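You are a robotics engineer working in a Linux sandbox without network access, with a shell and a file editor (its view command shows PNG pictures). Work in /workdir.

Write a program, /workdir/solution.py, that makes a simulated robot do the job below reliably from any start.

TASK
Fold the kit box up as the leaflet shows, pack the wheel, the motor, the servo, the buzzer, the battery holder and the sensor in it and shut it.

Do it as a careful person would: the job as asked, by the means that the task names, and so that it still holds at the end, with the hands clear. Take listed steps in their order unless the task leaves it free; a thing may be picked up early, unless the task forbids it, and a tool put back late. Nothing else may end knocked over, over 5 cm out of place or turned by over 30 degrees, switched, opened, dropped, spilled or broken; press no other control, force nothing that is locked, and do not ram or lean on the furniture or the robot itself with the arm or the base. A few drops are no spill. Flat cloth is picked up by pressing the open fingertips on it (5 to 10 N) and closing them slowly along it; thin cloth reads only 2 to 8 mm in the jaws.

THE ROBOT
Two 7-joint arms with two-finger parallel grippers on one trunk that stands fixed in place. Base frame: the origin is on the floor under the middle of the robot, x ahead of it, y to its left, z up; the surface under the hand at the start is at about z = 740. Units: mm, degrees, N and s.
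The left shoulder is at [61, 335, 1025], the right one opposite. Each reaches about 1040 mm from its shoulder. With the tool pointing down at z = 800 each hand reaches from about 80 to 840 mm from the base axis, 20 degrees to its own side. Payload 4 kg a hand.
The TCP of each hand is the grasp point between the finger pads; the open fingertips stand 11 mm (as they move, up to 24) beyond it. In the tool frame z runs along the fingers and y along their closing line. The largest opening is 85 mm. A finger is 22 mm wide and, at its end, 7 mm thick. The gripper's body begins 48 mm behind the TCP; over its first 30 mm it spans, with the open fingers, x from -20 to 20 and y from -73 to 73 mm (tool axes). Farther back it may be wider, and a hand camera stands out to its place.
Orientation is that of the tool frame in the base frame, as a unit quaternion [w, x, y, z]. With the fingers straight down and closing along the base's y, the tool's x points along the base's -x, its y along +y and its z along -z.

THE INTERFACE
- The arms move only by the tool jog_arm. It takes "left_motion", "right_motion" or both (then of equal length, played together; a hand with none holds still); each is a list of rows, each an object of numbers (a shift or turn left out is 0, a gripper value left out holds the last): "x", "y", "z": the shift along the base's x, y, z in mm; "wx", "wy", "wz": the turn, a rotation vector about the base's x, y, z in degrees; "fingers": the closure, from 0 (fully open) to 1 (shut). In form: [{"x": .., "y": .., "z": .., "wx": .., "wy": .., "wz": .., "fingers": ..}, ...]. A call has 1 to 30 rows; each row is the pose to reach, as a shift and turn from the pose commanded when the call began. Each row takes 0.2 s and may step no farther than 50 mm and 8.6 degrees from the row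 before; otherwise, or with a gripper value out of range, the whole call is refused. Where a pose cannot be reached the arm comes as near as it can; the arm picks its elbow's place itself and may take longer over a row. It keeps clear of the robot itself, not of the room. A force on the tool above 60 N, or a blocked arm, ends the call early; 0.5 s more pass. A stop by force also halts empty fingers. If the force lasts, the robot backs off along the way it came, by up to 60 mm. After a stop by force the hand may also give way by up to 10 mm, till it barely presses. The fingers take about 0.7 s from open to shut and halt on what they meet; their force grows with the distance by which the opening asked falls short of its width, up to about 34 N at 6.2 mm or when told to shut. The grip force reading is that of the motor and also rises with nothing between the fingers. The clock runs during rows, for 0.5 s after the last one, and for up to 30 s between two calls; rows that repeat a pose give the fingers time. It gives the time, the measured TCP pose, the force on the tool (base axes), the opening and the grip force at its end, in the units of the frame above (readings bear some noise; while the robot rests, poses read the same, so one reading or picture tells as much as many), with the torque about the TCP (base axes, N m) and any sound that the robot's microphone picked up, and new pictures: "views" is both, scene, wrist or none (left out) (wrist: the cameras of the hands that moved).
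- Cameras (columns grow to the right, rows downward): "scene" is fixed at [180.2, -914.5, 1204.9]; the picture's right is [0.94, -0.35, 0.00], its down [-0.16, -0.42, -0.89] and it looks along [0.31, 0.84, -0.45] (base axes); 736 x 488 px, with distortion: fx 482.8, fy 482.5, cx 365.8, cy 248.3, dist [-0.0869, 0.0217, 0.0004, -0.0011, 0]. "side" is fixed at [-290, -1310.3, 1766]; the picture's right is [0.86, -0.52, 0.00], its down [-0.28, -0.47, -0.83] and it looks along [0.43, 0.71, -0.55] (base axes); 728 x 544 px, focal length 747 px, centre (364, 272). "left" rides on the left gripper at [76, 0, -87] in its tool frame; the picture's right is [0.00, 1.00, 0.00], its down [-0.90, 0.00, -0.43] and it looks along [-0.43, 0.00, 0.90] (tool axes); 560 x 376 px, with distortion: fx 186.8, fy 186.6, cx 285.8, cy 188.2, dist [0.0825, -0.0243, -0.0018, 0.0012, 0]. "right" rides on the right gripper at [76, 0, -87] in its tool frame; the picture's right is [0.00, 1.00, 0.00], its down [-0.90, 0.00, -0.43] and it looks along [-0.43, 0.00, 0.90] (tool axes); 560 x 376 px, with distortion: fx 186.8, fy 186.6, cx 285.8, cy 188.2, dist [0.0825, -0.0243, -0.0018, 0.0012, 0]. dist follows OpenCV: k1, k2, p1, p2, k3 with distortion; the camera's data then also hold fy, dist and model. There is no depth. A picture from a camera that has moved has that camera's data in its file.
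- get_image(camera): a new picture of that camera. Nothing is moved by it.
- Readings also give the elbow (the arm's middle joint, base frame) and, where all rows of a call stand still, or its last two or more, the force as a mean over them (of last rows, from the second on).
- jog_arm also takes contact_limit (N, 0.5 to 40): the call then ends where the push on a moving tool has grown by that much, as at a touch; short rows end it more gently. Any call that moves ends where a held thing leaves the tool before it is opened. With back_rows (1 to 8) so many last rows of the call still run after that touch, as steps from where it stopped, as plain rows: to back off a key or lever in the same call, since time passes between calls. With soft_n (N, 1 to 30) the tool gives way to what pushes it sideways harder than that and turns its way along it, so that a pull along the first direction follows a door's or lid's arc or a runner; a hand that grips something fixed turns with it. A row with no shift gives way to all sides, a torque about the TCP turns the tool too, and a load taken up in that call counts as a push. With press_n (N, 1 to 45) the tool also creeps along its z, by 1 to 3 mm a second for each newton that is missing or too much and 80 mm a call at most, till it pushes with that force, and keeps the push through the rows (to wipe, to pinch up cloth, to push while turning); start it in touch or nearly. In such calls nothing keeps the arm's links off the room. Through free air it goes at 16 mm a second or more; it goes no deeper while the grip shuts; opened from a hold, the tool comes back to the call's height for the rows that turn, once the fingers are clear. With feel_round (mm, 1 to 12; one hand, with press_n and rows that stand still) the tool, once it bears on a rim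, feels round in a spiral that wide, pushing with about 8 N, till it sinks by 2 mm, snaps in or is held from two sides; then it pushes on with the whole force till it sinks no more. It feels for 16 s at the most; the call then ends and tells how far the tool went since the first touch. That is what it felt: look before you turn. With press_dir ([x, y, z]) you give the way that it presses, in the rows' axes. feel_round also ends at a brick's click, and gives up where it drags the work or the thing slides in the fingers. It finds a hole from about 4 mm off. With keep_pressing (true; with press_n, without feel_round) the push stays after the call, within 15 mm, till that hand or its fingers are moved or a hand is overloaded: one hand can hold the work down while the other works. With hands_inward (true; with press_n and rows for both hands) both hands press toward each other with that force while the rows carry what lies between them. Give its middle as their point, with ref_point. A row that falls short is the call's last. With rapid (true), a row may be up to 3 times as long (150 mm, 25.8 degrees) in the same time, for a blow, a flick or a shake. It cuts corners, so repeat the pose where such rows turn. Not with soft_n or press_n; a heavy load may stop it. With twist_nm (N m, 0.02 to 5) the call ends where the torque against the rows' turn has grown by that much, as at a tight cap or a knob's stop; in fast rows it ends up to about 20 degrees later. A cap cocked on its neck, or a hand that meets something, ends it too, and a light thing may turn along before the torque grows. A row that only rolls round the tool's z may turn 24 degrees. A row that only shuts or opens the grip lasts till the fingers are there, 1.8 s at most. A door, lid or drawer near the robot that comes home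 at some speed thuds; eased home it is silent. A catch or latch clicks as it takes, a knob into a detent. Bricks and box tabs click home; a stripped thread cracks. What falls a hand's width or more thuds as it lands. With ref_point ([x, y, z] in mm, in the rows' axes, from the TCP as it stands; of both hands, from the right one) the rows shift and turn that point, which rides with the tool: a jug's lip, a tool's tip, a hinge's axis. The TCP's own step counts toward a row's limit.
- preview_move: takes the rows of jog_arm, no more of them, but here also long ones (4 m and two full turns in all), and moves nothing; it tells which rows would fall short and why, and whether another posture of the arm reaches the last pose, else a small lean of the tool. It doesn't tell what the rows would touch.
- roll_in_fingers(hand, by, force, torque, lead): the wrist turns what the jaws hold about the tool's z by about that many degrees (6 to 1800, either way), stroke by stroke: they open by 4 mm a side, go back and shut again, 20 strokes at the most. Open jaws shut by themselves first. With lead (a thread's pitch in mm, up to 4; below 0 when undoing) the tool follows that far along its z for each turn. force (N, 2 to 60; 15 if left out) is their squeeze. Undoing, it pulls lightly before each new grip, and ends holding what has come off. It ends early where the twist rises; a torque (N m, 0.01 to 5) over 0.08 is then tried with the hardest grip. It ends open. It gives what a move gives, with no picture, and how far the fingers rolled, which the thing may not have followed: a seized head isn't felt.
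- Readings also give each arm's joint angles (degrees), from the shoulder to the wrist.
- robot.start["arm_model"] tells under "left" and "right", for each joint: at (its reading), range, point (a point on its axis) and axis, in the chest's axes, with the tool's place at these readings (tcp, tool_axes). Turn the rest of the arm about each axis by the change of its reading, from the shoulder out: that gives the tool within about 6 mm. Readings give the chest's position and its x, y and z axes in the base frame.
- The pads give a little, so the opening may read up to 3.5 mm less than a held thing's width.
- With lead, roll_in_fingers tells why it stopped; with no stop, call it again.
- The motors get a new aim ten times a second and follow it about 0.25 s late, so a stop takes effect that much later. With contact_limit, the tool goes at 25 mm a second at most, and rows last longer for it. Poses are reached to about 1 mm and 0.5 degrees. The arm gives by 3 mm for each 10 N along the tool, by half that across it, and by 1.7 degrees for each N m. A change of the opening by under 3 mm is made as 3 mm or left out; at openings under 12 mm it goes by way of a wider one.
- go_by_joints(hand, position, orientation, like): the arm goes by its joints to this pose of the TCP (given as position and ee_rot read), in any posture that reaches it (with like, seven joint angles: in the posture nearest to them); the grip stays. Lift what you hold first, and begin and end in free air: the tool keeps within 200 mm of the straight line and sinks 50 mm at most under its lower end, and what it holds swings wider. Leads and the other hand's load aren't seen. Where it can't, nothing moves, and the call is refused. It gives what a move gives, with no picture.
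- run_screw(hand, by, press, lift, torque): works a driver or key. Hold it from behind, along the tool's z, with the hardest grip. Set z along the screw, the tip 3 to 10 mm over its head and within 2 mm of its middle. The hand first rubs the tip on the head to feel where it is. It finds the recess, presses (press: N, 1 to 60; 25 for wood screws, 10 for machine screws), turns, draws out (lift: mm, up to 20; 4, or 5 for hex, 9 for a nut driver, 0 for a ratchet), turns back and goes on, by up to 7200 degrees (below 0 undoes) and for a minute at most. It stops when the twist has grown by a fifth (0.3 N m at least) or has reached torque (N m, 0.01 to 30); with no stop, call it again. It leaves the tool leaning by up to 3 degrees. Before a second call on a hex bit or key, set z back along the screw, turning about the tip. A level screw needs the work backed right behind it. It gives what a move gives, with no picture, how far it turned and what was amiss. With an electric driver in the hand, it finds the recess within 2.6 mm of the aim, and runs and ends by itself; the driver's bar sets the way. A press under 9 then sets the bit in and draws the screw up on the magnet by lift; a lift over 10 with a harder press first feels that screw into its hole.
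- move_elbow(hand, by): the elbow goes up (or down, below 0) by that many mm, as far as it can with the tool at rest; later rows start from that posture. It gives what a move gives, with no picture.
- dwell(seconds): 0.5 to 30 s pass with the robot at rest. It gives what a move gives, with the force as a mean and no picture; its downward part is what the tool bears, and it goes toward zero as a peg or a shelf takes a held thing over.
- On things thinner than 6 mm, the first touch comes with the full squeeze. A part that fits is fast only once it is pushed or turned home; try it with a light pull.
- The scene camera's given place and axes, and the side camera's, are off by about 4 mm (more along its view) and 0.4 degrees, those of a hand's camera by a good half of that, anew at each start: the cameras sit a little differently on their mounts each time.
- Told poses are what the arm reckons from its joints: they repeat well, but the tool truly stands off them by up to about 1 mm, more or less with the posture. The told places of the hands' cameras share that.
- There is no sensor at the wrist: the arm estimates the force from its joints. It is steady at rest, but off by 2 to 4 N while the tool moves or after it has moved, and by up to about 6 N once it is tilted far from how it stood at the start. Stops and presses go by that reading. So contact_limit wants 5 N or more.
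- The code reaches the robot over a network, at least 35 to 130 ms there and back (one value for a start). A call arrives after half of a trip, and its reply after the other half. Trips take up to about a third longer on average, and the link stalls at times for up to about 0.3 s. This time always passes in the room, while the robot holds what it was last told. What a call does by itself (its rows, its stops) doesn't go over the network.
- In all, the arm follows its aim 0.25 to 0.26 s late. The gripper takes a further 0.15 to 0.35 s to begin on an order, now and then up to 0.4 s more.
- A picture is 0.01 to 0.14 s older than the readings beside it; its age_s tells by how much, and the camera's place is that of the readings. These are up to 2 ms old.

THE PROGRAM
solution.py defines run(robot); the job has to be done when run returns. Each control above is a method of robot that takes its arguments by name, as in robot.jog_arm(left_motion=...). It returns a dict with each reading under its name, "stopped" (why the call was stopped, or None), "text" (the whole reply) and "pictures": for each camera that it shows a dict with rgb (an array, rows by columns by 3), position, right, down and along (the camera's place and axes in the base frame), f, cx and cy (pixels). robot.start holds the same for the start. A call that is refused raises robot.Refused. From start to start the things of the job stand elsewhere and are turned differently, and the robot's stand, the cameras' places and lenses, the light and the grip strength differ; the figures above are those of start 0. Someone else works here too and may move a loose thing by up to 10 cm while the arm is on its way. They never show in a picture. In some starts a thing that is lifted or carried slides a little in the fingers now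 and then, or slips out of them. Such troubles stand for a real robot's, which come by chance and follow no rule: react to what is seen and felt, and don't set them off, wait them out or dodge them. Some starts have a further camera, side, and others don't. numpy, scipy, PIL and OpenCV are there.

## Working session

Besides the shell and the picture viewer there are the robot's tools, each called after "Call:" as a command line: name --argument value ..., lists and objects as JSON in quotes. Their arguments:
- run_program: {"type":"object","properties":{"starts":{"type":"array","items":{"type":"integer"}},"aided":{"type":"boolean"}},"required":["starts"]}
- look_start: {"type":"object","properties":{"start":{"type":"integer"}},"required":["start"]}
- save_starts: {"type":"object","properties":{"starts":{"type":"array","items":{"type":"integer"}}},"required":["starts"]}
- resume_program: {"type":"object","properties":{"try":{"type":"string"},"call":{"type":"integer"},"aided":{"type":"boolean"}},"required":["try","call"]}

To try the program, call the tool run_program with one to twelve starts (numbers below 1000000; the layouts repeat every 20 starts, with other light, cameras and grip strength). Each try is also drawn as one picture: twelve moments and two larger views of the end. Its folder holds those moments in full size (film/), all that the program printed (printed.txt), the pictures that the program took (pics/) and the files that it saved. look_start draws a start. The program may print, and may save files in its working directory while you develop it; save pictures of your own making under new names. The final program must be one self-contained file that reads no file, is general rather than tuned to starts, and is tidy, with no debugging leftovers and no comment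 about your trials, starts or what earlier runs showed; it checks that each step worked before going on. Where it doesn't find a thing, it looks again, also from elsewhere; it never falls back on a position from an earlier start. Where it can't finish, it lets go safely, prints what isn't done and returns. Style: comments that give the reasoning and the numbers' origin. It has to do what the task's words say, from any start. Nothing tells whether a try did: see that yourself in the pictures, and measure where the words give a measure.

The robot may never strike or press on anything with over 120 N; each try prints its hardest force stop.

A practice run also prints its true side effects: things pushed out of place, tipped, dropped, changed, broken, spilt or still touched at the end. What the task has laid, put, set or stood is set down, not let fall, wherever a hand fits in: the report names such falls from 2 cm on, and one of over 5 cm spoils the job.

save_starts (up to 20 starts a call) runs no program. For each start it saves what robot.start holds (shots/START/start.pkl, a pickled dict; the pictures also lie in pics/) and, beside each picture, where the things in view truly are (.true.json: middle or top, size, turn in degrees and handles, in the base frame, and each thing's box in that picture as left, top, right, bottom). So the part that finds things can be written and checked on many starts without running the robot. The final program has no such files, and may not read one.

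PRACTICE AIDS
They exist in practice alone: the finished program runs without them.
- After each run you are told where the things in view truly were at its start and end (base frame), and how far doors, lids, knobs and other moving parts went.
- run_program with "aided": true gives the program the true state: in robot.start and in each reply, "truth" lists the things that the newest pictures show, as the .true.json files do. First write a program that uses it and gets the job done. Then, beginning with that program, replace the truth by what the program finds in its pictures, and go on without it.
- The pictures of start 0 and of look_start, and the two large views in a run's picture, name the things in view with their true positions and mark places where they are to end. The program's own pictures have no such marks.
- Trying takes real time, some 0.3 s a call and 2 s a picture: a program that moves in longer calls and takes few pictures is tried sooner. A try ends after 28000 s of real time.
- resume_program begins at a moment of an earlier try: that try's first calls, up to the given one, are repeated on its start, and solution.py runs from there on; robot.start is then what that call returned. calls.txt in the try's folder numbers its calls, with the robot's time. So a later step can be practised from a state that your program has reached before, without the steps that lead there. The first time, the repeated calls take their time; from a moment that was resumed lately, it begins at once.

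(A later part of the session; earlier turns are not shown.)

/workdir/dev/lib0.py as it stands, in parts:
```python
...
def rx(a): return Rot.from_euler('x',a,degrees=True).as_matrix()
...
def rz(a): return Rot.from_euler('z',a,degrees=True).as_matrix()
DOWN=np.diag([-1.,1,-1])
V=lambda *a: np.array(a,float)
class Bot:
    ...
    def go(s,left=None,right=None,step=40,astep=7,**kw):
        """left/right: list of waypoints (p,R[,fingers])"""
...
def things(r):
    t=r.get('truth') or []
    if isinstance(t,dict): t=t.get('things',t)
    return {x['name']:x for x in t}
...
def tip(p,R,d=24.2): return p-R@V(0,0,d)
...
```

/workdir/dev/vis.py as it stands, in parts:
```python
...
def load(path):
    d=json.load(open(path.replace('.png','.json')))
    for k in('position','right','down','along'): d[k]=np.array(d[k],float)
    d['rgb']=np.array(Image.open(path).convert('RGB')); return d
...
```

Call:
run_program --starts '[4]' --aided true

```text
start 4: the program ran to its end; ended at 53 s after 31 calls; force stops 0; side effects: kit box front is still touched; picture: runs/005_start4/film.png
truly, at the start (base frame, mm): kit box middle [517.0, -138.0, 741.0], turned 178.0 degrees; wheel middle [622.0, 239.0, 758.0], turned -112.0 degrees; kit box inside top [517.0, -140.0, 743.0], turned 178.0 degrees; motor middle [536.0, 271.0, 760.0], turned -20.0 degrees; servo middle [507.0, 198.0, 759.0], turned -25.0 degrees; buzzer middle [591.0, 161.0, 758.0], turned -27.0 degrees; battery holder middle [446.0, 307.0, 758.0], turned -24.0 degrees; sensor middle [417.0, 232.0, 758.0], turned -19.0 degrees; goods board middle [513.0, 237.0, 744.0], turned -112.0 degrees; kit box right side middle [394.0, -134.0, 741.0], turned to 0.0 degrees (shut 90.0, open 0.0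); kit box right front ear middle [398.0, -17.0, 741.0], turned to -0.0 degrees (shut 90.0, open 0.0); kit box front wall middle [521.0, -20.0, 741.0], turned to -0.0 degrees (shut 90.0, open 0.0); kit box wall top middle [522.0, 10.0, 741.0], turned to -0.0 degrees (shut 90.0, open 0.0); kit box inner wall middle [523.0, 40.0, 741.0], turned to -0.0 degrees (shut 90.0, open 0.0); kit box right back ear middle [391.0, -252.0, 741.0], turned to 0.0 degrees (shut 90.0, open 0.0); kit box back wall middle [514.0, -256.0, 741.0], turned to -0.0 degrees (shut 90.0, open 0.0)
truly, at the end (base frame, mm): kit box middle [518.0, -139.0, 742.0], turned 178.0 degrees; wheel middle [622.0, 239.0, 758.0], turned -112.0 degrees; kit box inside top [518.0, -140.0, 743.0], turned 178.0 degrees; motor middle [536.0, 271.0, 760.0], turned -20.0 degrees; servo middle [507.0, 198.0, 759.0], turned -25.0 degrees; buzzer middle [591.0, 161.0, 758.0], turned -27.0 degrees; battery holder middle [446.0, 307.0, 758.0], turned -24.0 degrees; sensor middle [417.0, 232.0, 758.0], turned -19.0 degrees; kit box front wall middle [522.0, -20.0, 741.0], turned to -0.0 degrees (shut 90.0, open 0.0); kit box wall top middle [523.0, 10.0, 741.0], turned to 0.6 degrees (shut 90.0, open 0.0); kit box right side middle [395.0, -135.0, 742.0], turned to 0.0 degrees (shut 90.0, open 0.0); kit box inner wall middle [523.0, 39.0, 742.0], turned to -0.0 degrees (shut 90.0, open 0.0); kit box left front ear middle [645.0, -25.0, 741.0], turned to 0.1 degrees (shut 90.0, open 0.0); kit box right front ear middle [399.0, -17.0, 741.0], turned to 0.1 degrees (shut 90.0, open 0.0); kit box right back ear middle [391.0, -252.0, 742.0], turned to -0.0 degrees (shut 90.0, open 0.0); kit box left side middle [641.0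, -142.0, 742.0], turned to 0.0 degrees (shut 90.0, open 0.0)
truly, parts that move: kit box right side turns from 90 (shut) to 0 (open) degrees: 0 at the start, 0 to 0 on the way, 0 at the end; kit box right front ear turns from 90 (shut) to 0 (open) degrees: -0 at the start, -0 to 0.1 on the way, 0.1 at the end; kit box front wall turns from 90 (shut) to 0 (open) degrees: -0 at the start, -0.1 to -0 on the way, -0 at the end; kit box wall top turns from 90 (shut) to 0 (open) degrees: -0 at the start, -0 to 0.6 on the way, 0.6 at the end; kit box inner wall turns from 90 (shut) to 0 (open) degrees: -0 at the start, -0 to -0 on the way, -0 at the end; kit box right back ear turns from 90 (shut) to 0 (open) degrees: 0 at the start, 0 to 0 on the way, -0 at the end; kit box back wall turns from 90 (shut) to 0 (open) degrees: -0 at the start, -0.1 to -0 on the way, -0.1 at the end; kit box left front ear turns from 90 (shut) to 0 (open) degrees: -0 at the start, -0 to 0.1 on the way, 0.1 at the end
.3] g0.0 WT=1 box [518,-138,742] 178 tilt 0 
10 t=18.5 L e[-1.9,83.9,-4.4] F[-8.3,6.0,33.4] g0.0 R e[15.7,6.0,20.4] F[-0.7,2.1,-2.1] g0.0 WT=1 box [518,-138,742] 178 tilt 0 
 t=19.5 L e[-1.9,83.9,-4.4] F[-8.0,6.0,33.4] g0.0 R e[14.8,5.8,20.9] F[-0.9,1.9,-0.7] g0.0 WT=1 box [518,-138,742] 178 tilt 0 
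pre8 t=22.0 L e[-1.9,83.9,-4.4] F[-8.1,6.1,33.4] g0.0 R e[15.4,5.2,21.1] F[-2.1,0.7,-1.8] g0.0 WT=1 box [518,-138,742] 178 tilt 0 
3 t=23.0 L e[-1.8,83.9,-4.4] F[-7.9,5.8,33.3] g0.0 R e[15.4,6.1,21.1] F[-2.1,1.8,-1.2] g0.0 WT=1 box [518,-138,742] 178 tilt 0 
6 t=23.7 L e[-1.8,83.8,-4.4] F[-8.1,5.8,33.2] g0.0 R e[15.7,5.7,21.2] F[-2.0,1.0,-2.0] g0.0 WT=1 box [518,-138,742] 178 tilt 0 
10 t=24.7 L e[-1.8,83.8,-4.4] F[-7.9,5.7,33.2] g0.0 R e[15.7,6.2,21.3] F[-1.1,4.0,-2.8] g0.0 WT=1 box [518,-138,742] 178 tilt 0 
-120 t=25.9 L e[-1.8,83.8,-4.4] F[-7.7,5.6,33.2] g0.0 R e[15.3,5.5,21.3] F[-2.0,1.9,-2.7] g0.0 WT=1 box [518,-138,742] 178 tilt 0 
-105 t=26.8 L e[-1.8,83.8,-4.3] F[-6.8,5.3,33.0] g0.0 R e[15.7,6.0,21.5] F[-2.1,1.7,-0.2] g0.0 WT=1 box [518,-138,742] 178 tilt 0 
-135 t=28.0 L e[-1.8,83.8,-4.3] F[-6.7,5.1,32.9] g0.0 R e[15.7,5.8,21.2] F[0.0,2.4,0.2] g0.0 WT=1 box [518,-138,742] 178 tilt 0 
-96 t=29.5 L e[-1.8,83.8,-4.3] F[-6.8,4.9,32.9] g0.0 R e[15.7,5.4,20.6] F[-2.3,1.5,-1.8] g0.0 WT=1 box [518,-138,742] 178 tilt 0 
-135 t=30.9 L e[-1.7,83.8,-4.3] F[-6.7,5.0,33.1] g0.0 R e[15.3,5.4,20.4] F[1.2,1.5,-1.1] g0.0 WT=1 box [518,-138,742] 178 tilt 0 
-85 t=32.5 L e[-1.7,83.7,-4.3] F[-6.8,5.0,33.1] g0.0 R e[15.4,5.8,20.4] F[-1.0,1.3,-1.7] g0.0 WT=1 box [518,-138,742] 178 tilt 0 
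-135 t=34.0 L e[-1.7,83.7,-4.4] F[-6.9,5.3,34.6] g0.0 R e[15.6,5.6,20.6] F[-1.2,1.2,-0.6] g0.0 WT=1 box [518,-138,742] 178 tilt 0 
-70 t=36.0 L e[-1.7,83.7,-4.4] F[-7.2,5.3,34.6] g0.0 R e[15.1,5.5,20.3] F[-0.3,2.3,0.2] g0.0 WT=1 box [518,-138,742] 178 tilt 0 
-135 t=37.9 L e[-1.6,83.7,-4.4] F[-6.8,5.1,34.4] g0.0 R e[15.2,5.4,21.2] F[0.1,2.3,-1.6] g0.0 WT=1 box [518,-138,742] 178 tilt 0 
-60 t=40.1 L e[-1.6,83.7,-4.4] F[-7.0,5.3,34.7] g0.0 R e[16.0,6.1,21.0] F[-0.2,2.8,-3.0] g0.0 WT=1 box [518,-138,742] 178 tilt 0 
-135 t=42.3 L e[-1.6,83.6,-4.4] F[-6.8,5.2,34.5] g0.0 R e[15.2,5.3,20.8] F[0.0,1.0,-1.5] g0.0 WT=1 box [518,-138,742] 178 tilt 0 
 t=47.8 L e[-1.7,83.5,-4.3] F[-6.6,4.9,34.3] g0.0 R e[15.6,5.2,20.8] F[0.1,1.2,-1.4] g0.0 WT=1 box [518,-138,742] 178 tilt 0 
 t=53.4 L e[-1.6,83.4,-4.3] F[-6.3,4.8,34.4] g0.0 R e[15.6,5.2,20.8] F[0.2,1.2,-1.4] g0.0 WT=1 box [518,-139,742] 178 tilt 0
```

```bash
cd /workdir; head -4 runs/005_start4/printed.txt | cut -c1-220; ls runs/005_start4/film
```

```text
press t=6.7 L e[-2.1,84.1,-4.1] F[-3.9,2.7,15.1] g0.0 R e[14.6,5.6,21.3] F[-1.0,2.6,-1.3] g0.0  box [517,-138,741] 178 tilt 0 
 t=8.4 L e[-2.2,84.1,-4.4] F[-8.8,6.5,33.6] g0.0 R e[15.6,5.7,21.2] F[-1.7,1.6,0.6] g0.0 WT=0 box [517,-138,742] 178 tilt 0 
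pre3 t=10.4 L e[-2.1,84.1,-4.4] F[-8.7,6.4,33.6] g0.0 R e[15.1,5.2,20.9] F[-2.8,1.5,-1.4] g0.0 WT=1 box [517,-138,742] 178 tilt 0 
3 t=11.2 L e[-2.1,84.0,-4.4] F[-8.6,6.4,33.5] g0.0 R e[15.9,5.7,21.1] F[-1.9,1.1,-1.8] g0.0 WT=1 box [517,-138,742] 178 tilt 0 
00_0s.png
01_5s.png
02_10s.png
03_16s.png
04_22s.png
05_28s.png
06_28s.png
07_34s.png
08_40s.png
09_48s.png
10_53s.png
11_53s.png
```

View /workdir/runs/005_start4/film.png

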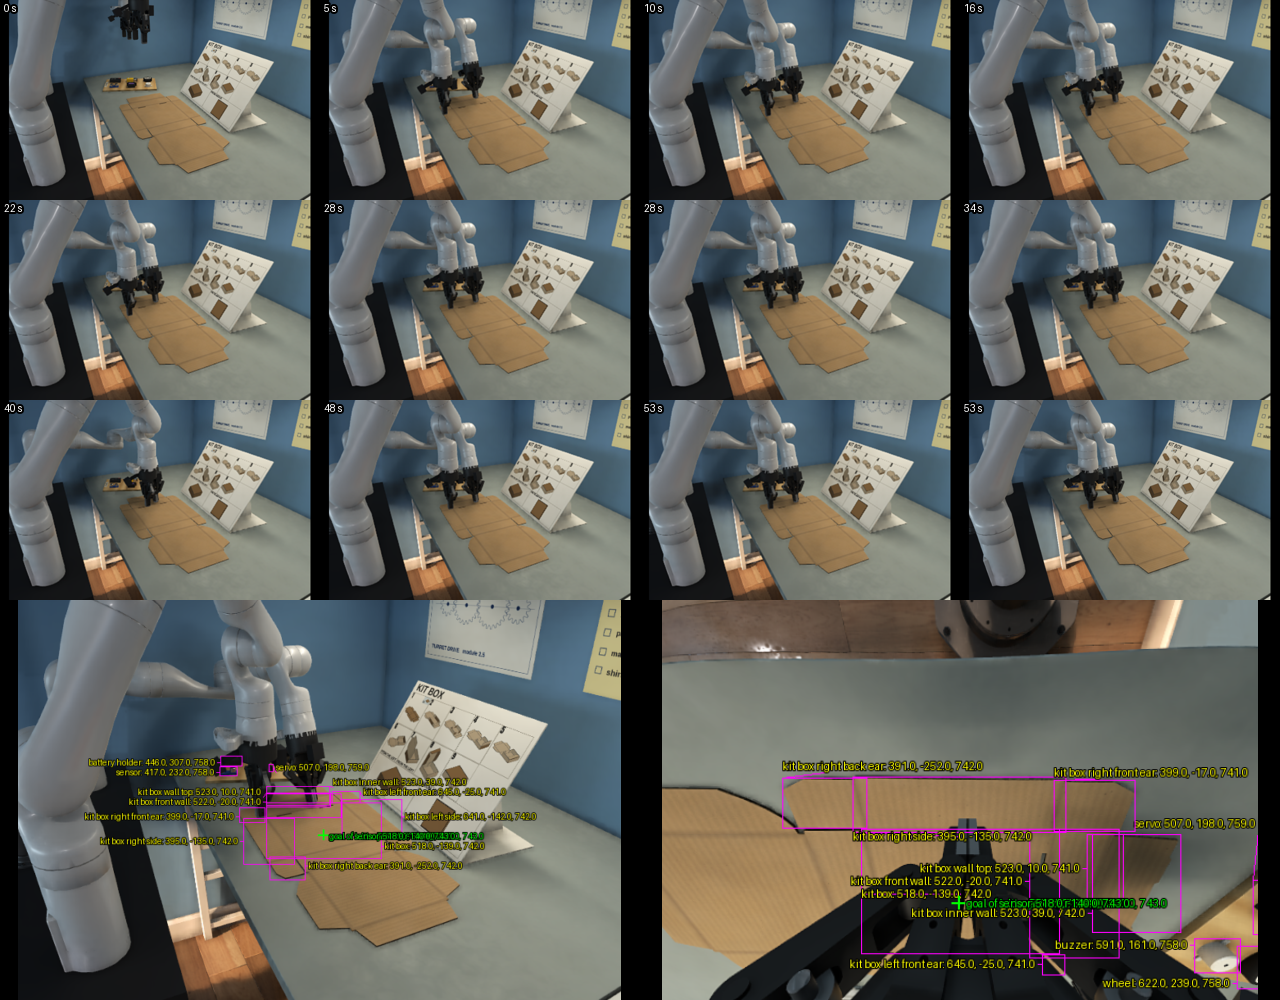

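```bash
cd /workdir; cat > dev/e3.py <<'E'
import sys
def run(robot):
    sys.stdout=open('log.txt','w',buffering=1)
    b=Bot(robot)
    T=things(robot.start); c=V(*T['kit box']['centre']); c[2]=740; B=rz(T['kit box']['yaw']-180)
    W=lambda x,y,z: c+B@V(x,y,z)
    RL=B@rx(-20)@rz(-90)@DOWN; RR=B@DOWN
    b.go(left=[(tip(W(30,20,150),RL),RL,1)],right=[(tip(W(-170,0,150),RR),RR,1)]); print(b.last['text']); print({k:v for k,v in b.last.items() if k not in('truth','text')})
    r=robot.preview_move(left_motion=[dict(y=-80)]); print({k:v for k,v in r.items() if k!='truth'})
    r=robot.preview_move(left_motion=[dict(y=80),dict(y=80,x=100,wz=50)]); print({k:v for k,v in r.items() if k!='truth'})
    r=robot.preview_move(left_motion=[dict(y=80),dict(y=80,x=600,wz=50)]); print({k:v for k,v in r.items() if k!='truth'})
    r=robot.move_elbow(hand='left',by=-50); print(r['text'])
    print([a for a in dir(robot) if not a.startswith('_')])
    sys.stdout=sys.__stdout__
E
./mk dev/lib0.py dev/e3.py
```

```text
(no output)
```

Call:
run_program --starts '[4]' --aided true

```text
start 4: the program ran to its end; ended at 5 s after 5 calls; force stops 0; side effects: none; picture: runs/006_start4/film.png
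truly, at the start (base frame, mm): kit box middle [517.0, -138.0, 741.0], turned 178.0 degrees; wheel middle [622.0, 239.0, 758.0], turned -112.0 degrees; kit box inside top [517.0, -140.0, 743.0], turned 178.0 degrees; motor middle [536.0, 271.0, 760.0], turned -20.0 degrees; servo middle [507.0, 198.0, 759.0], turned -25.0 degrees; buzzer middle [591.0, 161.0, 758.0], turned -27.0 degrees; battery holder middle [446.0, 307.0, 758.0], turned -24.0 degrees; sensor middle [417.0, 232.0, 758.0], turned -19.0 degrees; goods board middle [513.0, 237.0, 744.0], turned -112.0 degrees; kit box right side middle [394.0, -134.0, 741.0], turned to 0.0 degrees (shut 90.0, open 0.0); kit box right front ear middle [398.0, -17.0, 741.0], turned to -0.0 degrees (shut 90.0, open 0.0); kit box front wall middle [521.0, -20.0, 741.0], turned to -0.0 degrees (shut 90.0, open 0.0); kit box wall top middle [522.0, 10.0, 741.0], turned to -0.0 degrees (shut 90.0, open 0.0); kit box inner wall middle [523.0, 40.0, 741.0], turned to -0.0 degrees (shut 90.0, open 0.0); kit box right back ear middle [391.0, -252.0, 741.0], turned to 0.0 degrees (shut 90.0, open 0.0); kit box back wall middle [514.0, -256.0, 741.0], turned to -0.0 degrees (shut 90.0, open 0.0)
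truly, at the end (base frame, mm): kit box middle [517.0, -138.0, 741.0], turned 178.0 degrees; wheel middle [622.0, 239.0, 758.0], turned -112.0 degrees; kit box inside top [517.0, -140.0, 743.0], turned 178.0 degrees; motor middle [536.0, 271.0, 760.0], turned -20.0 degrees; servo middle [507.0, 198.0, 759.0], turned -25.0 degrees; buzzer middle [591.0, 161.0, 758.0], turned -27.0 degrees; battery holder middle [446.0, 307.0, 758.0], turned -24.0 degrees; sensor middle [417.0, 232.0, 758.0], turned -19.0 degrees; kit box front wall middle [521.0, -20.0, 741.0], turned to -0.0 degrees (shut 90.0, open 0.0); kit box wall top middle [522.0, 10.0, 741.0], turned to -0.0 degrees (shut 90.0, open 0.0); kit box right side middle [394.0, -134.0, 741.0], turned to 0.0 degrees (shut 90.0, open 0.0); kit box inner wall middle [523.0, 40.0, 741.0], turned to -0.0 degrees (shut 90.0, open 0.0); kit box left front ear middle [644.0, -24.0, 741.0], turned to -0.0 degrees (shut 90.0, open 0.0); kit box right front ear middle [398.0, -17.0, 741.0], turned to -0.0 degrees (shut 90.0, open 0.0); kit box right back ear middle [391.0, -252.0, 741.0], turned to 0.0 degrees (shut 90.0, open 0.0); kit box left side middle [640.0, -142.0, 741.0], turned to 0.0 degrees (shut 90.0, open 0.0)
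truly, parts that move: kit box right side turns from 90 (shut) to 0 (open) degrees: 0 at the start, 0 to 0 on the way, 0 at the end; kit box right front ear turns from 90 (shut) to 0 (open) degrees: -0 at the start, -0 to -0 on the way, -0 at the end; kit box front wall turns from 90 (shut) to 0 (open) degrees: -0 at the start, -0 to -0 on the way, -0 at the end; kit box wall top turns from 90 (shut) to 0 (open) degrees: -0 at the start, -0 to -0 on the way, -0 at the end; kit box inner wall turns from 90 (shut) to 0 (open) degrees: -0 at the start, -0 to -0 on the way, -0 at the end; kit box right back ear turns from 90 (shut) to 0 (open) degrees: 0 at the start, 0 to 0 on the way, 0 at the end; kit box back wall turns from 90 (shut) to 0 (open) degrees: -0 at the start, -0 to -0 on the way, -0 at the end; kit box left front ear turns from 90 (shut) to 0 (open) degrees: -0 at the start, -0 to -0 on the way, -0 at the end
```

```bash
cd /workdir; cat runs/006*/log.txt | cut -c1-1200
```

```text
t: 3.7
left_position: [545.6, -27.1, 928.7]
left_ee_rot: [0.101, 0.597, 0.789, -0.104]
left_ft_force: [-0.1, 1.1, -0.9]
left_torque: [-0.17, -0.04, 0.01]
left_finger_gap: 0.0
left_finger_force: 17.1
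left_joint angles: [2.3, 84.8, -118.3, 75.1, 90.8, 102.0, 175.5]
left_elbow: [479.0, 328.2, 1069.2]
left hand out of reach, approached as far as the arm can: row 12 (row 12: joint 7 at its end (1 is at the shoulder); short by 22.0 mm and 5.0 degrees)
right_position: [361.4, -126.5, 935.3]
right_ee_rot: [0.0, 0.012, 1.0, 0.001]
right_ft_force: [-1.2, 1.3, -1.9]
right_torque: [-0.16, -0.22, -0.02]
right_finger_gap: 0.0
right_finger_force: 16.8
right_joint angles: [13.9, 17.1, -25.0, 110.5, 8.8, 54.1, 135.4]
right_elbow: [179.1, -307.0, 1428.1]
left joints allow a turn about the tool's z of: [0.0, -350.0]
right joints allow a turn about the tool's z of: [360.0, -110.0]
chest position: [0.1, -0.0, 1024.8]
chest axes: [[1.0, 0.0, 0.0], [0.0, 1.0, 0.0], [0.0, 0.0, 1.0]]
{'stopped': None, 't': 3.7, 'left_position': [545.6, -27.1, 928.7], 'left_ee_rot': [0.101, 0.597, 0.789, -0.104], 'left_ft_force': [-0.1, 1.1, -0.9], 'left_torque': [-0.17, -0.04, 0.01], 'left_finger_gap': 0.0, 'left_finger_force': 17.1, 'left_joint angles': [2.3, 84.8, -118.3, 75.1, 90.8, 102.0, 175.5], 'left_elbow': [479.0, 328.2, 1069.2], 'left hand out of reach, approached as far as the arm can': 'row 12 (row 12: joint 7 at its end (1 is at the shoulder); short by 22.0 mm and 5.0 degrees)', 'right_position': [361.4, -126.5, 935.3], 'right_ee_rot': [0.0, 0.012, 1.0, 0.001], 'right_ft_force': [-1.2, 1.3, -1.9], 'right_torque': [-0.16, -0.22, -0.02], 'right_finger_gap': 0.0, 'right_finger_force': 16.8, 'right_joint angles': [13.9, 17.1, -25.0, 110.5, 8.8, 54.1, 135.4], 'right_elbow': [179.1, -307.0, 1428.1], "left joints allow a turn about the tool's z of": [0.0, -350.0], "right joints allow a turn about the tool's z of": [360.0, -110.0], 'chest position': [0.1, -0.0, 1024.8], 'chest axes': [[1.0, 0.0, 0.0], [0.0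, 1.0, 0.0], [0.0, 0.0, 1.0]], 'pictures': {}}
{'stopped': None, 'text': 'left hand would fall short: row 1 (row 1: joint 7 at its end (1 is at the shoulder); short by 42.0 mm and 1.0 degrees; another posture of the arm reaches the last pose)', 'left hand would fall short': 'row 1 (row 1: joint 7 at its end (1 is at the shoulder); short by 42.0 mm and 1.0 degrees; another posture of the arm reaches the last pose)', 'pictures': {}}
{'stopped': None, 'text': 'left hand would fall short: row 1 (row 1: joint 7 at its end (1 is at the shoulder); short by 28.0 mm and 1.0 degrees; another posture of the arm reaches the last pose)', 'left hand would fall short': 'row 1 (row 1: joint 7 at its end (1 is at the shoulder); short by 28.0 mm and 1.0 degrees; another posture of the arm reaches the last pose)', 'pictures': {}}
{'stopped': None, 'text': 'left hand would fall short: row 1, 2 (row 1: joint 7 at its end (1 is at the shoulder); short by 28.0 mm and 1.0 degrees; no clear posture reaches the last pose from here)', 'left hand would fall short': 'row 1, 2 (row 1: joint 7 at its end (1 is at the shoulder); short by 28.0 mm and 1.0 degrees; no clear posture reaches the last pose from here)', 'pictures': {}}
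t: 4.9
left_position: [545.5, -27.2, 928.8]
left_ee_rot: [0.101, 0.597, 0.789, -0.104]
left_ft_force: [-0.2, 0.5, -1.4]
left_torque: [0.02, -0.06, 0.1]
left_finger_gap: 0.0
left_finger_force: 17.1
left_joint angles: [3.9, 87.3, -123.1, 75.2, 94.9, 106.0, 175.5]
left_elbow: [480.0, 317.0, 1050.1]
left hand out of reach, approached as far as the arm can: row 1
right_position: [361.9, -126.4, 935.3]
right_ee_rot: [0.0, 0.012, 1.0, 0.001]
right_ft_force: [-1.2, 1.6, -1.8]
right_torque: [-0.24, -0.22, -0.09]
right_finger_gap: 0.0
right_finger_force: 17.2
right_joint angles: [13.9, 17.2, -25.0, 110.4, 8.8, 54.2, 135.5]
right_elbow: [180.0, -307.1, 1428.0]
chest position: [0.1, -0.0, 1024.8]
chest axes: [[1.0, 0.0, 0.0], [0.0, 1.0, 0.0], [0.0, 0.0, 1.0]]
['Refused', 'start']
```

```bash
cd /workdir; cat > dev/lib0.py <<'E'
import numpy as np, cv2, json, pickle, sys
from scipy.spatial.transform import Rotation as Rot

def quat2R(q): return Rot.from_quat([q[1],q[2],q[3],q[0]]).as_matrix()
def R2quat(R):
    q=Rot.from_matrix(R).as_quat(); return [float(q[3]),float(q[0]),float(q[1]),float(q[2])]
def rx(a): return Rot.from_euler('x',a,degrees=True).as_matrix()
def ry(a): return Rot.from_euler('y',a,degrees=True).as_matrix()
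def rz(a): return Rot.from_euler('z',a,degrees=True).as_matrix()
DOWN=np.diag([-1.,1,-1])
V=lambda *a: np.array(a,float)
def cam(az): return rz(az-180)@DOWN
def skew(a): return np.array([[0,-a[2],a[1]],[a[2],0,-a[0]],[-a[1],a[0],0]])

class Arm:
    def __init__(s,start,h):
        m=start['arm_model'][h]; C=np.array(start['chest axes']).T; o=np.array(start['chest position'])
        s.q0=np.array(m['at']); s.rng=np.array(m['range'])
        s.pt=np.array(m['point'])@C.T+o; s.ax=np.array(m['axis'])@C.T; s.ax/=np.linalg.norm(s.ax,axis=1)[:,None]
        s.K=[skew(a) for a in s.ax]; s.K2=[k@k for k in s.K]
        s.tcp=C@np.array(m['tcp'])+o; s.R0=Rot.from_matrix(C@np.array(m['tool_axes']).T).as_matrix(); s.h=h
    def fk(s,q):
        R=np.eye(3); t=np.zeros(3); P=[]; A=[]
        d=np.radians(q-s.q0)
        for i in range(7):
            P.append(R@s.pt[i]+t); A.append(R@s.ax[i])
            Ri=np.eye(3)+np.sin(d[i])*s.K[i]+(1-np.cos(d[i]))*s.K2[i]
            t=R@(s.pt[i]-Ri@s.pt[i])+t; R=R@Ri
        return R@s.tcp+t,R@s.R0,np.array(P),np.array(A)
    def ik(s,p,R,q,pull=0.3):
        q=np.array(q,float)
        for it in range(80):
            p1,R1,P,A=s.fk(q)
            e=np.r_[(p-p1)/300,Rot.from_matrix(R@R1.T).as_rotvec()]
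            J=np.vstack([np.cross(A,p1-P).T/300,A.T])
            Ji=J.T@np.linalg.inv(J@J.T+1e-4*np.eye(6))
            g=np.zeros(7); g[2]=-np.radians(q[2])*pull*(it<60)
            dq=Ji@e+(np.eye(7)-Ji@J)@g
            q+=np.degrees(dq*min(1,.3/(abs(dq).max()+1e-9)))
            q[[0,2,4,6]]=(q[[0,2,4,6]]+180)%360-180
            if abs(dq).max()<1e-4: break
        return q,np.linalg.norm(e)

LOG=None
def log(*a):
    global LOG
    if LOG is None: LOG=open('log.txt','w',buffering=1)
    print(*a,file=LOG)

class Bot:
    def __init__(s,robot):
        s.r=robot; s.last=robot.start
        s.cmd={h:s.pose(h) for h in('left','right')}
        s.arm={h:Arm(pickle.load(open('/workdir/shots/0/start.pkl','rb')) if 'arm_model' not in robot.start else robot.start,h) for h in('left','right')}
    def pose(s,h): return np.array(s.last[h+'_position'],float),quat2R(s.last[h+'_ee_rot'])
    def jump(s,h,p,R):
        q,e=s.arm[h].ik(p,R,[30,40,0,90,0,50,0])
        try:
            s.last=s.r.go_by_joints(hand=h,position=[float(x) for x in p],orientation=R2quat(R),like=[float(x) for x in q])
            s.cmd[h]=(p,R); log('jump',h,q.round(),s.last[h+'_joint angles'],s.last['stopped'])
        except s.r.Refused as x: log('jump refused',h,q.round(),x); raise
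    def go(s,left=None,right=None,step=40,astep=7,**kw):
        """left/right: list of waypoints (p,R[,fingers])"""
        W={h:w for h,w in(('left',left),('right',right)) if w}
        n=len(next(iter(W.values())))
        cur={h:s.cmd[h] for h in W}; rows={h:[] for h in W}
        for i in range(n):
            k=1
            for h in W:
                p,R=W[h][i][:2]
                k=max(k,int(np.ceil(np.linalg.norm(p-cur[h][0])/step)),int(np.ceil(np.degrees(Rot.from_matrix(R@cur[h][1].T).magnitude())/astep)))
            for h in W:
                p,R=W[h][i][:2]; f=W[h][i][2] if len(W[h][i])>2 else None
                rv=Rot.from_matrix(R@cur[h][1].T).as_rotvec()
                for j in range(1,k+1):
                    rows[h].append((cur[h][0]+(p-cur[h][0])*j/k,Rot.from_rotvec(rv*j/k).as_matrix()@cur[h][1],f))
                cur[h]=(np.array(p,float),R)
        N=len(rows[next(iter(W))])
        for a in range(0,N,30):
            arg={}
            for h in W:
                p0,R0=s.cmd[h]; L=[]
                for p,R,f in rows[h][a:a+30]:
                    d=p-p0; w=np.degrees(Rot.from_matrix(R@R0.T).as_rotvec())
                    r=dict(x=float(d[0]),y=float(d[1]),z=float(d[2]),wx=float(w[0]),wy=float(w[1]),wz=float(w[2]))
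                    if f is not None: r['fingers']=float(f)
                    L.append(r)
                arg[h+'_motion']=L
            k2=dict(kw)
            if a+30<N: k2.pop('views',None)
            s.last=s.r.jog_arm(**arg,**k2)
            for h in W: s.cmd[h]=rows[h][a:a+30][-1][:2]
            known=('left_','right_','chest','truth','text','pictures','stopped','left joints allow','right joints allow')
            for k,v in s.last.items():
                if k!='t' and not k.startswith(known): log('  NOTE',k,':',v)
            short=[h for h in W if any(k.startswith(h+' hand out') for k in s.last)]
            for h in short: s.cmd[h]=s.pose(h)
            if s.last['stopped']:
                log('  STOP',s.last['stopped'][:90])
                for h in W: s.cmd[h]=s.pose(h)
                break
        return s.last

SH={'left side':'LS','right side':'RS','left front ear':'LF','right front ear':'RF','left back ear':'LB','right back ear':'RB','front wall':'FW','wall top':'WT','inner wall':'IW','back wall':'BW','lid':'LID','left lid wing':'LW','right lid wing':'RW','lid flap':'FL'}
def things(r):
    t=r.get('truth') or []
    if isinstance(t,dict): t=t.get('things',t)
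    return {x['name']:x for x in t}
def ang(r):
    T=things(r); s=' '.join(f"{SH[k]}={T['kit box '+k]['now']:.0f}" for k in SH if 'kit box '+k in T and abs(T['kit box '+k]['now'])>=.5)
    if 'kit box' in T: s+=f" box{T['kit box']['centre']} {T['kit box']['yaw']}"+(f" tilt{T['kit box']['tilt']}" if T['kit box']['tilt'] else '')
    return s
def tip(p,R,d=24.2): return p-R@V(0,0,d)
def st(b,tag='',hands=('left','right')):
    r=b.last; o=f"{tag} t={r['t']}"
    for h in hands:
        p,R=b.pose(h); o+=f" {h[0].upper()} e{np.round(p-b.cmd[h][0],1).tolist()} F{r[h+'_ft_force']}"+(f" g{r[h+'_finger_gap']}" if r[h+'_finger_gap'] else '')
    log(o.replace(', ',','),ang(r).replace('.0','').replace(', ',','))
def frame(r):
    T=things(r); c=V(*T['kit box']['centre']); c[2]=740; B=rz(T['kit box']['yaw']-180)
    return c,B
E
cat > dev/e2.py <<'E'
def run(robot):
    b=Bot(robot); R_=('right',)
    c,B=frame(robot.start)
    W=lambda x,y,z: c+B@V(x,y,z)
    RL=B@rx(-15)@cam(0); RR=B@DOWN
    b.jump('right',tip(W(-170,0,150),RR),RR)
    b.jump('left',tip(W(30,40,170),RL),RL)
    b.go(left=[(tip(W(30,40,10),RL),RL,1)],right=[(tip(W(-170,0,10),RR),RR,1)])
    b.go(left=[(b.cmd['left'][0],RL)]*5,press_n=35,keep_pressing=True,press_dir=[0,0,-1]); st(b,'press')
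    z=0
    for pre in (3,5,8):
        c,B=frame(b.last); RR=B@DOWN
        b.go(right=[(tip(W(-170,0,10),RR),RR,1),(tip(W(-170,0,z),RR),RR,1)]); st(b)
        b.go(right=[(tip(W(-148.5-11+pre,0,z),RR),RR,1)],step=2); st(b,f'pre{pre}')
        for a in [3,6,10,20,40]:
            r=np.radians(a)
            b.go(right=[(tip(W(-96-(52.5-pre)*np.cos(r)-11,0,z+50*np.sin(r)*(1-a/300)),RR),RR,1)],step=3); st(b,a,R_)
            if a==10 and things(b.last)['kit box right side']['now']<4: break
        else: break
    for x in [-120,-105,-135,-96,-135,-85,-135,-70,-135,-60,-135]:
        b.go(right=[(tip(W(x-11,0,30 if x<-65 else 25),RR),RR,1)],step=10); st(b,x,R_)
    for i in range(2):
        b.last=robot.dwell(seconds=5); st(b)
E
./mk dev/lib0.py dev/e2.py
```

```text
(no output)
```

Call:
run_program --starts '[4]' --aided true

```text
start 4: the program ran to its end; ended at 59 s after 29 calls; force stops 0; side effects: kit box is still touched; picture: runs/007_start4/film.png
truly, at the start (base frame, mm): kit box middle [517.0, -138.0, 741.0], turned 178.0 degrees; wheel middle [622.0, 239.0, 758.0], turned -112.0 degrees; kit box inside top [517.0, -140.0, 743.0], turned 178.0 degrees; motor middle [536.0, 271.0, 760.0], turned -20.0 degrees; servo middle [507.0, 198.0, 759.0], turned -25.0 degrees; buzzer middle [591.0, 161.0, 758.0], turned -27.0 degrees; battery holder middle [446.0, 307.0, 758.0], turned -24.0 degrees; sensor middle [417.0, 232.0, 758.0], turned -19.0 degrees; goods board middle [513.0, 237.0, 744.0], turned -112.0 degrees; kit box right side middle [394.0, -134.0, 741.0], turned to 0.0 degrees (shut 90.0, open 0.0); kit box right front ear middle [398.0, -17.0, 741.0], turned to -0.0 degrees (shut 90.0, open 0.0); kit box front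 wall middle [521.0, -20.0, 741.0], turned to -0.0 degrees (shut 90.0, open 0.0); kit box wall top middle [522.0, 10.0, 741.0], turned to -0.0 degrees (shut 90.0, open 0.0); kit box inner wall middle [523.0, 40.0, 741.0], turned to -0.0 degrees (shut 90.0, open 0.0); kit box right back ear middle [391.0, -252.0, 741.0], turned to 0.0 degrees (shut 90.0, open 0.0); kit box back wall middle [514.0, -256.0, 741.0], turned to -0.0 degrees (shut 90.0, open 0.0)
truly, at the end (base frame, mm): kit box middle [522.0, -142.0, 741.0], turned 178.0 degrees; wheel middle [622.0, 239.0, 758.0], turned -112.0 degrees; kit box inside top [522.0, -143.0, 743.0], turned 178.0 degrees; motor middle [536.0, 271.0, 760.0], turned -20.0 degrees; servo middle [507.0, 198.0, 759.0], turned -25.0 degrees; buzzer middle [591.0, 161.0, 758.0], turned -27.0 degrees; battery holder middle [446.0, 307.0, 758.0], turned -24.0 degrees; sensor middle [417.0, 232.0, 758.0], turned -19.0 degrees; kit box right side middle [399.0, -138.0, 742.0], turned to 0.1 degrees (shut 90.0, open 0.0); kit box front wall middle [526.0, -23.0, 741.0], turned to 0.0 degrees (shut 90.0, open 0.0); kit box left side middle [645.0, -145.0, 741.0], turned to 0.0 degrees (shut 90.0, open 0.0); kit box wall top middle [527.0, 6.0, 742.0], turned to -0.0 degrees (shut 90.0, open 0.0); kit box left front ear middle [649.0, -28.0, 742.0], turned to 0.0 degrees (shut 90.0, open 0.0); kit box right front ear middle [403.0, -20.0, 742.0], turned to 0.0 degrees (shut 90.0, open 0.0); kit box right back ear middle [396.0, -255.0, 742.0], turned to 0.0 degrees (shut 90.0, open 0.0); kit box inner wall middle [528.0, 36.0, 742.0], turned to -0.0 degrees (shut 90.0, open 0.0)
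truly, parts that move: kit box right side turns from 90 (shut) to 0 (open) degrees: 0 at the start, 0 to 8.7 on the way, 0.1 at the end; kit box right front ear turns from 90 (shut) to 0 (open) degrees: -0 at the start, -0 to -0 on the way, 0 at the end; kit box front wall turns from 90 (shut) to 0 (open) degrees: -0 at the start, -0 to -0 on the way, 0 at the end; kit box wall top turns from 90 (shut) to 0 (open) degrees: -0 at the start, -0 to -0 on the way, -0 at the end; kit box inner wall turns from 90 (shut) to 0 (open) degrees: -0 at the start, -0 to -0 on the way, -0 at the end; kit box right back ear turns from 90 (shut) to 0 (open) degrees: 0 at the start, 0 to 0 on the way, 0 at the end; kit box back wall turns from 90 (shut) to 0 (open) degrees: -0 at the start, -0 to -0 on the way, -0 at the end; kit box right lid wing turns from 90 (shut) to 0 (open) degrees: 0 at the start, 0 to 0 on the way, 0 at the end
```

```bash
cd /workdir; cat $(ls -d runs/*|tail -1)/log.txt | cut -c1-300
```

```text
jump right [ 34.  15.  -0. 116.   0.  49. 144.] [34.1, 15.3, -0.7, 115.8, 0.5, 48.8, 143.1] None
jump left [ 35.  45.   0.  62. -14.  66. -28.] [35.3, 44.9, 1.1, 61.7, -14.6, 65.8, -27.5] None
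press t=15.9 L e[1.6,-0.7,-7.1] F[-8.9,8.9,30.1] R e[-0.6,-0.4,0.7] F[-1.4,2.2,-1.0]  box[518,-139,741] 178
 t=17.0 L e[1.7,-0.8,-7.2] F[-9.8,9.8,33.0] R e[-0.5,-0.1,-0.1] F[0.8,1.4,-0.4]  box[519,-139,741] 178
pre3 t=19.0 L e[2.7,-1.6,-7.3] F[-8.5,9.3,33.6] R e[-2.3,-0.4,-0.4] F[-4.5,0.0,-0.2]  box[520,-140,741] 178
3 t=19.8 R e[-2.1,-0.7,-1.1] F[-3.9,-0.1,-3.4] RS=2 box[520,-140,741] 178
6 t=20.5 R e[-2.3,-0.4,-0.9] F[-2.8,1.0,-4.2] RS=4 box[520,-140,741] 178
10 t=21.5 R e[-0.8,0.5,0.3] F[-1.8,-0.3,-1.6] RS=1 box[520,-140,741] 178
 t=22.6 L e[3.0,-1.9,-7.3] F[-7.9,8.7,33.4] R e[-0.3,-0.0,0.3] F[-0.7,1.4,0.1] RS=1 box[520,-140,741] 178
pre5 t=24.8 L e[3.9,-2.3,-7.1] F[-7.3,7.7,33.3] R e[-4.8,-0.6,-0.4] F[-8.1,3.2,1.1] RS=1 box[521,-141,741] 178
3 t=25.5 R e[-4.4,-0.7,-1.1] F[-7.8,1.8,-2.6] RS=3 box[521,-141,741] 178
6 t=26.3 R e[-4.5,-1.0,-1.5] F[-7.6,1.3,-3.5] RS=5 box[521,-141,741] 178
10 t=27.3 R e[-4.1,-1.2,-1.1] F[-8.0,2.2,-5.5] RS=9 box[522,-141,741] 178
20 t=28.4 R e[-0.2,0.4,0.7] F[0.2,1.9,-1.7]  box[522,-141,741] 178
40 t=30.0 R e[-0.5,0.3,0.3] F[-1.4,1.9,-3.3]  box[522,-141,741] 178
-120 t=31.0 R e[-0.5,0.0,0.3] F[-1.5,2.0,-1.2]  box[522,-141,741] 178
-105 t=31.9 R e[0.1,0.1,0.7] F[-2.5,0.0,-1.6]  box[522,-141,741] 178
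-135 t=33.9 R e[-0.2,-0.2,-0.1] F[0.4,1.4,-1.8]  box[522,-141,741] 178
-96 t=35.2 R e[0.8,-0.1,0.3] F[-1.9,-0.1,-2.1]  box[522,-141,741] 178
-135 t=36.6 R e[0.6,0.2,0.1] F[1.0,1.1,-3.0]  box[522,-141,741] 178
-85 t=38.1 R e[1.2,-0.2,-0.3] F[-2.5,0.1,-2.7]  box[522,-141,741] 178
-135 t=39.7 R e[0.2,0.1,0.4] F[-1.0,1.6,-2.1]  box[522,-141,741] 178
-70 t=41.7 R e[0.4,0.2,-0.7] F[-2.0,1.1,-2.0]  box[522,-141,741] 178
-135 t=43.6 R e[-0.2,0.1,0.5] F[-0.7,2.5,-1.9]  box[522,-141,741] 178
-60 t=45.8 R e[0.3,-0.2,-0.2] F[-1.3,1.1,-2.1]  box[522,-141,741] 178
-135 t=48.0 R e[0.1,-0.3,-0.2] F[0.4,1.1,-1.2]  box[522,-141,741] 178
 t=53.5 L e[5.3,-3.5,-7.0] F[-5.7,6.3,34.0] R e[0.6,-0.2,-0.2] F[0.4,1.0,-1.3]  box[522,-142,741] 178
 t=59.1 L e[5.4,-3.6,-7.0] F[-5.4,6.2,34.0] R e[0.6,-0.2,-0.2] F[0.4,1.1,-1.3]  box[522,-142,741] 178
```

```bash
cd /workdir; cat > dev/e2.py <<'E'
def run(robot):
    b=Bot(robot); R_=('right',)
    c,B=frame(robot.start)
    W=lambda x,y,z: c+B@V(x,y,z)
    RL=B@rx(-15)@cam(0); RR=B@DOWN
    b.jump('right',tip(W(-170,0,150),RR),RR)
    b.jump('left',tip(W(30,20,170),RL),RL)
    b.go(left=[(tip(W(30,20,10),RL),RL,1)],right=[(tip(W(-170,0,10),RR),RR,1)])
    b.go(left=[(b.cmd['left'][0],RL)]*8,press_n=42,keep_pressing=True,press_dir=[0,0,-1]); st(b,'press')
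    z=0
    for pre in (9,13):
        c,B=frame(b.last); RR=B@DOWN
        b.go(right=[(tip(W(-170,0,10),RR),RR,1),(tip(W(-170,0,z),RR),RR,1)]); st(b)
        b.go(right=[(tip(W(-148.5-11+pre,0,z),RR),RR,1)],step=4); st(b,f'pre{pre}')
        for a in [5,10,15,20,30,40,50]:
            r=np.radians(a); L=52.5-pre*min(1,(70-a)/40)
            b.go(right=[(tip(W(-96-L*np.cos(r)-11,0,z+L*np.sin(r)),RR),RR,1)],step=3); st(b,a,R_)
            if a>10 and things(b.last)['kit box right side']['now']<4: break
        else: break
    for x in [-120,-105,-135,-96,-135,-85,-135,-70,-135,-60,-135]:
        b.go(right=[(tip(W(x-11,0,30 if x<-65 else 25),RR),RR,1)],step=10); st(b,x,R_)
    for i in range(2):
        b.last=robot.dwell(seconds=5); st(b)
E
./mk dev/lib0.py dev/e2.py; cat > lg <<'E'
#!/bin/bash
cd /workdir; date; d=$(ls -d runs/*|tail -1); echo $d; cat $d/log.txt | cut -c1-${1:-300}
E
chmod +x lg
```

```text
(no output)
```

Call:
run_program --starts '[4]' --aided true

```text
start 4: the program ran to its end; ended at 63 s after 32 calls; force stops 0; side effects: kit box is still touched; picture: runs/008_start4/film.png
truly, at the start (base frame, mm): kit box middle [517.0, -138.0, 741.0], turned 178.0 degrees; wheel middle [622.0, 239.0, 758.0], turned -112.0 degrees; kit box inside top [517.0, -140.0, 743.0], turned 178.0 degrees; motor middle [536.0, 271.0, 760.0], turned -20.0 degrees; servo middle [507.0, 198.0, 759.0], turned -25.0 degrees; buzzer middle [591.0, 161.0, 758.0], turned -27.0 degrees; battery holder middle [446.0, 307.0, 758.0], turned -24.0 degrees; sensor middle [417.0, 232.0, 758.0], turned -19.0 degrees; goods board middle [513.0, 237.0, 744.0], turned -112.0 degrees; kit box right side middle [394.0, -134.0, 741.0], turned to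 0.0 degrees (shut 90.0, open 0.0); kit box right front ear middle [398.0, -17.0, 741.0], turned to -0.0 degrees (shut 90.0, open 0.0); kit box front wall middle [521.0, -20.0, 741.0], turned to -0.0 degrees (shut 90.0, open 0.0); kit box wall top middle [522.0, 10.0, 741.0], turned to -0.0 degrees (shut 90.0, open 0.0); kit box inner wall middle [523.0, 40.0, 741.0], turned to -0.0 degrees (shut 90.0, open 0.0); kit box right back ear middle [391.0, -252.0, 741.0], turned to 0.0 degrees (shut 90.0, open 0.0); kit box back wall middle [514.0, -256.0, 741.0], turned to -0.0 degrees (shut 90.0, open 0.0)
truly, at the end (base frame, mm): kit box middle [532.0, -145.0, 741.0], turned 179.0 degrees; wheel middle [622.0, 239.0, 758.0], turned -112.0 degrees; kit box inside top [532.0, -146.0, 743.0], turned 179.0 degrees; motor middle [536.0, 271.0, 760.0], turned -20.0 degrees; servo middle [507.0, 198.0, 759.0], turned -25.0 degrees; buzzer middle [591.0, 161.0, 758.0], turned -27.0 degrees; battery holder middle [446.0, 307.0, 758.0], turned -24.0 degrees; sensor middle [417.0, 232.0, 758.0], turned -19.0 degrees; kit box right side middle [409.0, -142.0, 748.0], turned to 14.9 degrees (shut 90.0, open 0.0); kit box front wall middle [534.0, -26.0, 742.0], turned to 0.1 degrees (shut 90.0, open 0.0); kit box left side middle [655.0, -147.0, 742.0], turned to 0.3 degrees (shut 90.0, open 0.0); kit box wall top middle [535.0, 3.0, 742.0], turned to -0.0 degrees (shut 90.0, open 0.0); kit box right front ear middle [412.0, -24.0, 748.0], turned to 0.0 degrees (shut 90.0, open 0.0); kit box left front ear middle [657.0, -30.0, 742.0], turned to 0.1 degrees (shut 90.0, open 0.0); kit box right back ear middle [407.0, -260.0, 748.0], turned to 0.2 degrees (shut 90.0, open 0.0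); kit box back wall middle [529.0, -263.0, 742.0], turned to 0.2 degrees (shut 90.0, open 0.0)
truly, parts that move: kit box right side turns from 90 (shut) to 0 (open) degrees: 0 at the start, 0 to 39.2 on the way, 14.9 at the end; kit box right front ear turns from 90 (shut) to 0 (open) degrees: -0 at the start, -0 to -0 on the way, 0 at the end; kit box front wall turns from 90 (shut) to 0 (open) degrees: -0 at the start, -0 to 0.1 on the way, 0.1 at the end; kit box wall top turns from 90 (shut) to 0 (open) degrees: -0 at the start, -0 to -0 on the way, -0 at the end; kit box inner wall turns from 90 (shut) to 0 (open) degrees: -0 at the start, -0 to -0 on the way, -0 at the end; kit box right back ear turns from 90 (shut) to 0 (open) degrees: 0 at the start, 0 to 0.2 on the way, 0.2 at the end; kit box back wall turns from 90 (shut) to 0 (open) degrees: -0 at the start, -0 to 0.2 on the way, 0.2 at the end; kit box right lid wing turns from 90 (shut) to 0 (open) degrees: 0 at the start, 0 to 0 on the way, 0 at the end
```

```bash
/workdir/lg
```

```text
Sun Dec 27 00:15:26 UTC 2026
runs/008_start4
jump right [ 34.  15.  -0. 116.   0.  49. 144.] [34.6, 15.5, -0.1, 115.6, 0.4, 49.0, 143.0] None
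jump left [ 36.  47.   0.  58. -13.  67. -30.] [36.6, 46.8, 0.5, 58.1, -13.9, 67.1, -29.7] None
press t=16.7 L e[2.5,-1.8,-7.2] F[-11.8,11.0,41.3] R e[-1.1,-0.3,0.5] F[-0.6,2.5,-0.7]  box[520,-140,741] 178
 t=17.7 L e[2.5,-1.8,-7.2] F[-11.6,11.1,41.2] R e[-0.8,-0.0,0.3] F[-1.7,1.4,0.3]  box[520,-140,741] 178
pre9 t=19.2 L e[5.5,-3.2,-7.3] F[-6.9,7.1,38.7] R e[-6.9,-1.2,0.2] F[-10.7,0.8,0.1]  box[523,-142,741] 178
5 t=20.2 R e[-6.7,-1.3,-2.0] F[-9.9,0.4,-3.5] RS=2 box[523,-142,741] 178
10 t=21.2 R e[-6.6,-1.6,-2.1] F[-10.6,0.6,-3.6] RS=6 box[523,-142,741] 178
15 t=22.1 R e[-6.8,-1.5,-2.1] F[-10.4,-1.3,-4.0] RS=10 box[523,-142,741] 178
20 t=23.9 R e[-0.2,-0.2,0.6] F[-2.5,1.1,-2.2]  box[524,-142,741] 178
 t=25.0 L e[6.2,-3.6,-6.9] F[-6.7,7.2,40.9] R e[0.2,0.1,0.2] F[-1.6,3.0,-0.1]  box[524,-142,741] 178
pre13 t=26.7 L e[9.8,-4.7,-7.1] F[-1.9,5.5,39.8] R e[-10.1,-1.8,0.3] F[-17.0,1.2,3.4]  box[527,-144,741] 179
5 t=27.7 R e[-9.7,-2.3,-2.2] F[-16.2,0.8,-1.5] RS=1 box[528,-144,741] 179
10 t=28.7 R e[-9.6,-2.1,-2.8] F[-16.4,-0.7,-2.0] RS=4 box[528,-144,741] 179
15 t=29.6 R e[-10.0,-2.2,-2.6] F[-15.8,-0.8,-3.8] RS=8 box[528,-144,741] 179
20 t=30.6 R e[-10.1,-2.2,-2.6] F[-16.1,0.8,-3.3] RS=12 box[528,-144,741] 179
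30 t=31.8 R e[-11.2,-1.9,-3.2] F[-16.1,-1.6,-3.4] RS=18 box[528,-144,741] 179
40 t=32.9 R e[-9.0,-2.5,-1.4] F[-14.1,0.2,-1.2] RS=29 box[529,-144,741] 179
50 t=34.1 R e[-6.8,-1.8,-0.7] F[-13.3,-1.4,1.4] RS=39 box[529,-144,741] 179
-120 t=34.9 R e[-13.7,-1.7,2.2] F[-21.5,-0.6,9.3] RS=36 box[529,-144,741] 179
-105 t=36.0 R e[0.3,0.2,0.1] F[1.1,2.7,-0.1] RS=15 box[532,-144,741] 179
-135 t=37.1 R e[0.4,-0.3,0.5] F[-0.5,2.2,-1.5] RS=15 box[532,-144,741] 179
-96 t=38.5 R e[0.3,-0.4,0.3] F[-0.7,1.4,-1.1] RS=15 box[532,-144,741] 179
-135 t=39.9 R e[0.4,-0.5,0.7] F[-0.9,1.0,-2.5] RS=15 box[532,-144,741] 179
-85 t=41.6 R e[0.6,-0.5,0.0] F[-2.8,1.7,-2.0] RS=15 box[532,-144,741] 179
-135 t=43.2 R e[0.3,-0.7,0.3] F[-1.3,-0.1,-1.9] RS=15 box[532,-144,741] 179
-70 t=45.3 R e[0.7,-0.4,0.4] F[-3.3,0.3,-2.5] RS=15 box[532,-145,741] 179
-135 t=47.3 R e[0.2,-0.1,0.4] F[-0.2,2.2,-0.6] RS=15 box[532,-145,741] 179
-60 t=49.4 R e[0.5,-0.3,0.4] F[-2.1,0.8,-1.4] RS=15 box[532,-145,741] 179
-135 t=51.6 R e[0.1,-0.6,0.0] F[-0.2,2.1,-0.5] RS=15 box[532,-145,741] 179
 t=57.1 L e[12.8,-5.4,-7.2] F[2.6,3.8,40.2] R e[0.1,-0.3,0.5] F[0.3,2.1,-0.9] RS=15 box[532,-145,741] 179
 t=62.7 L e[12.8,-5.4,-7.2] F[2.6,3.8,40.2] R e[0.1,-0.3,0.5] F[0.4,2.0,-0.9] RS=15 box[532,-145,741] 179
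```

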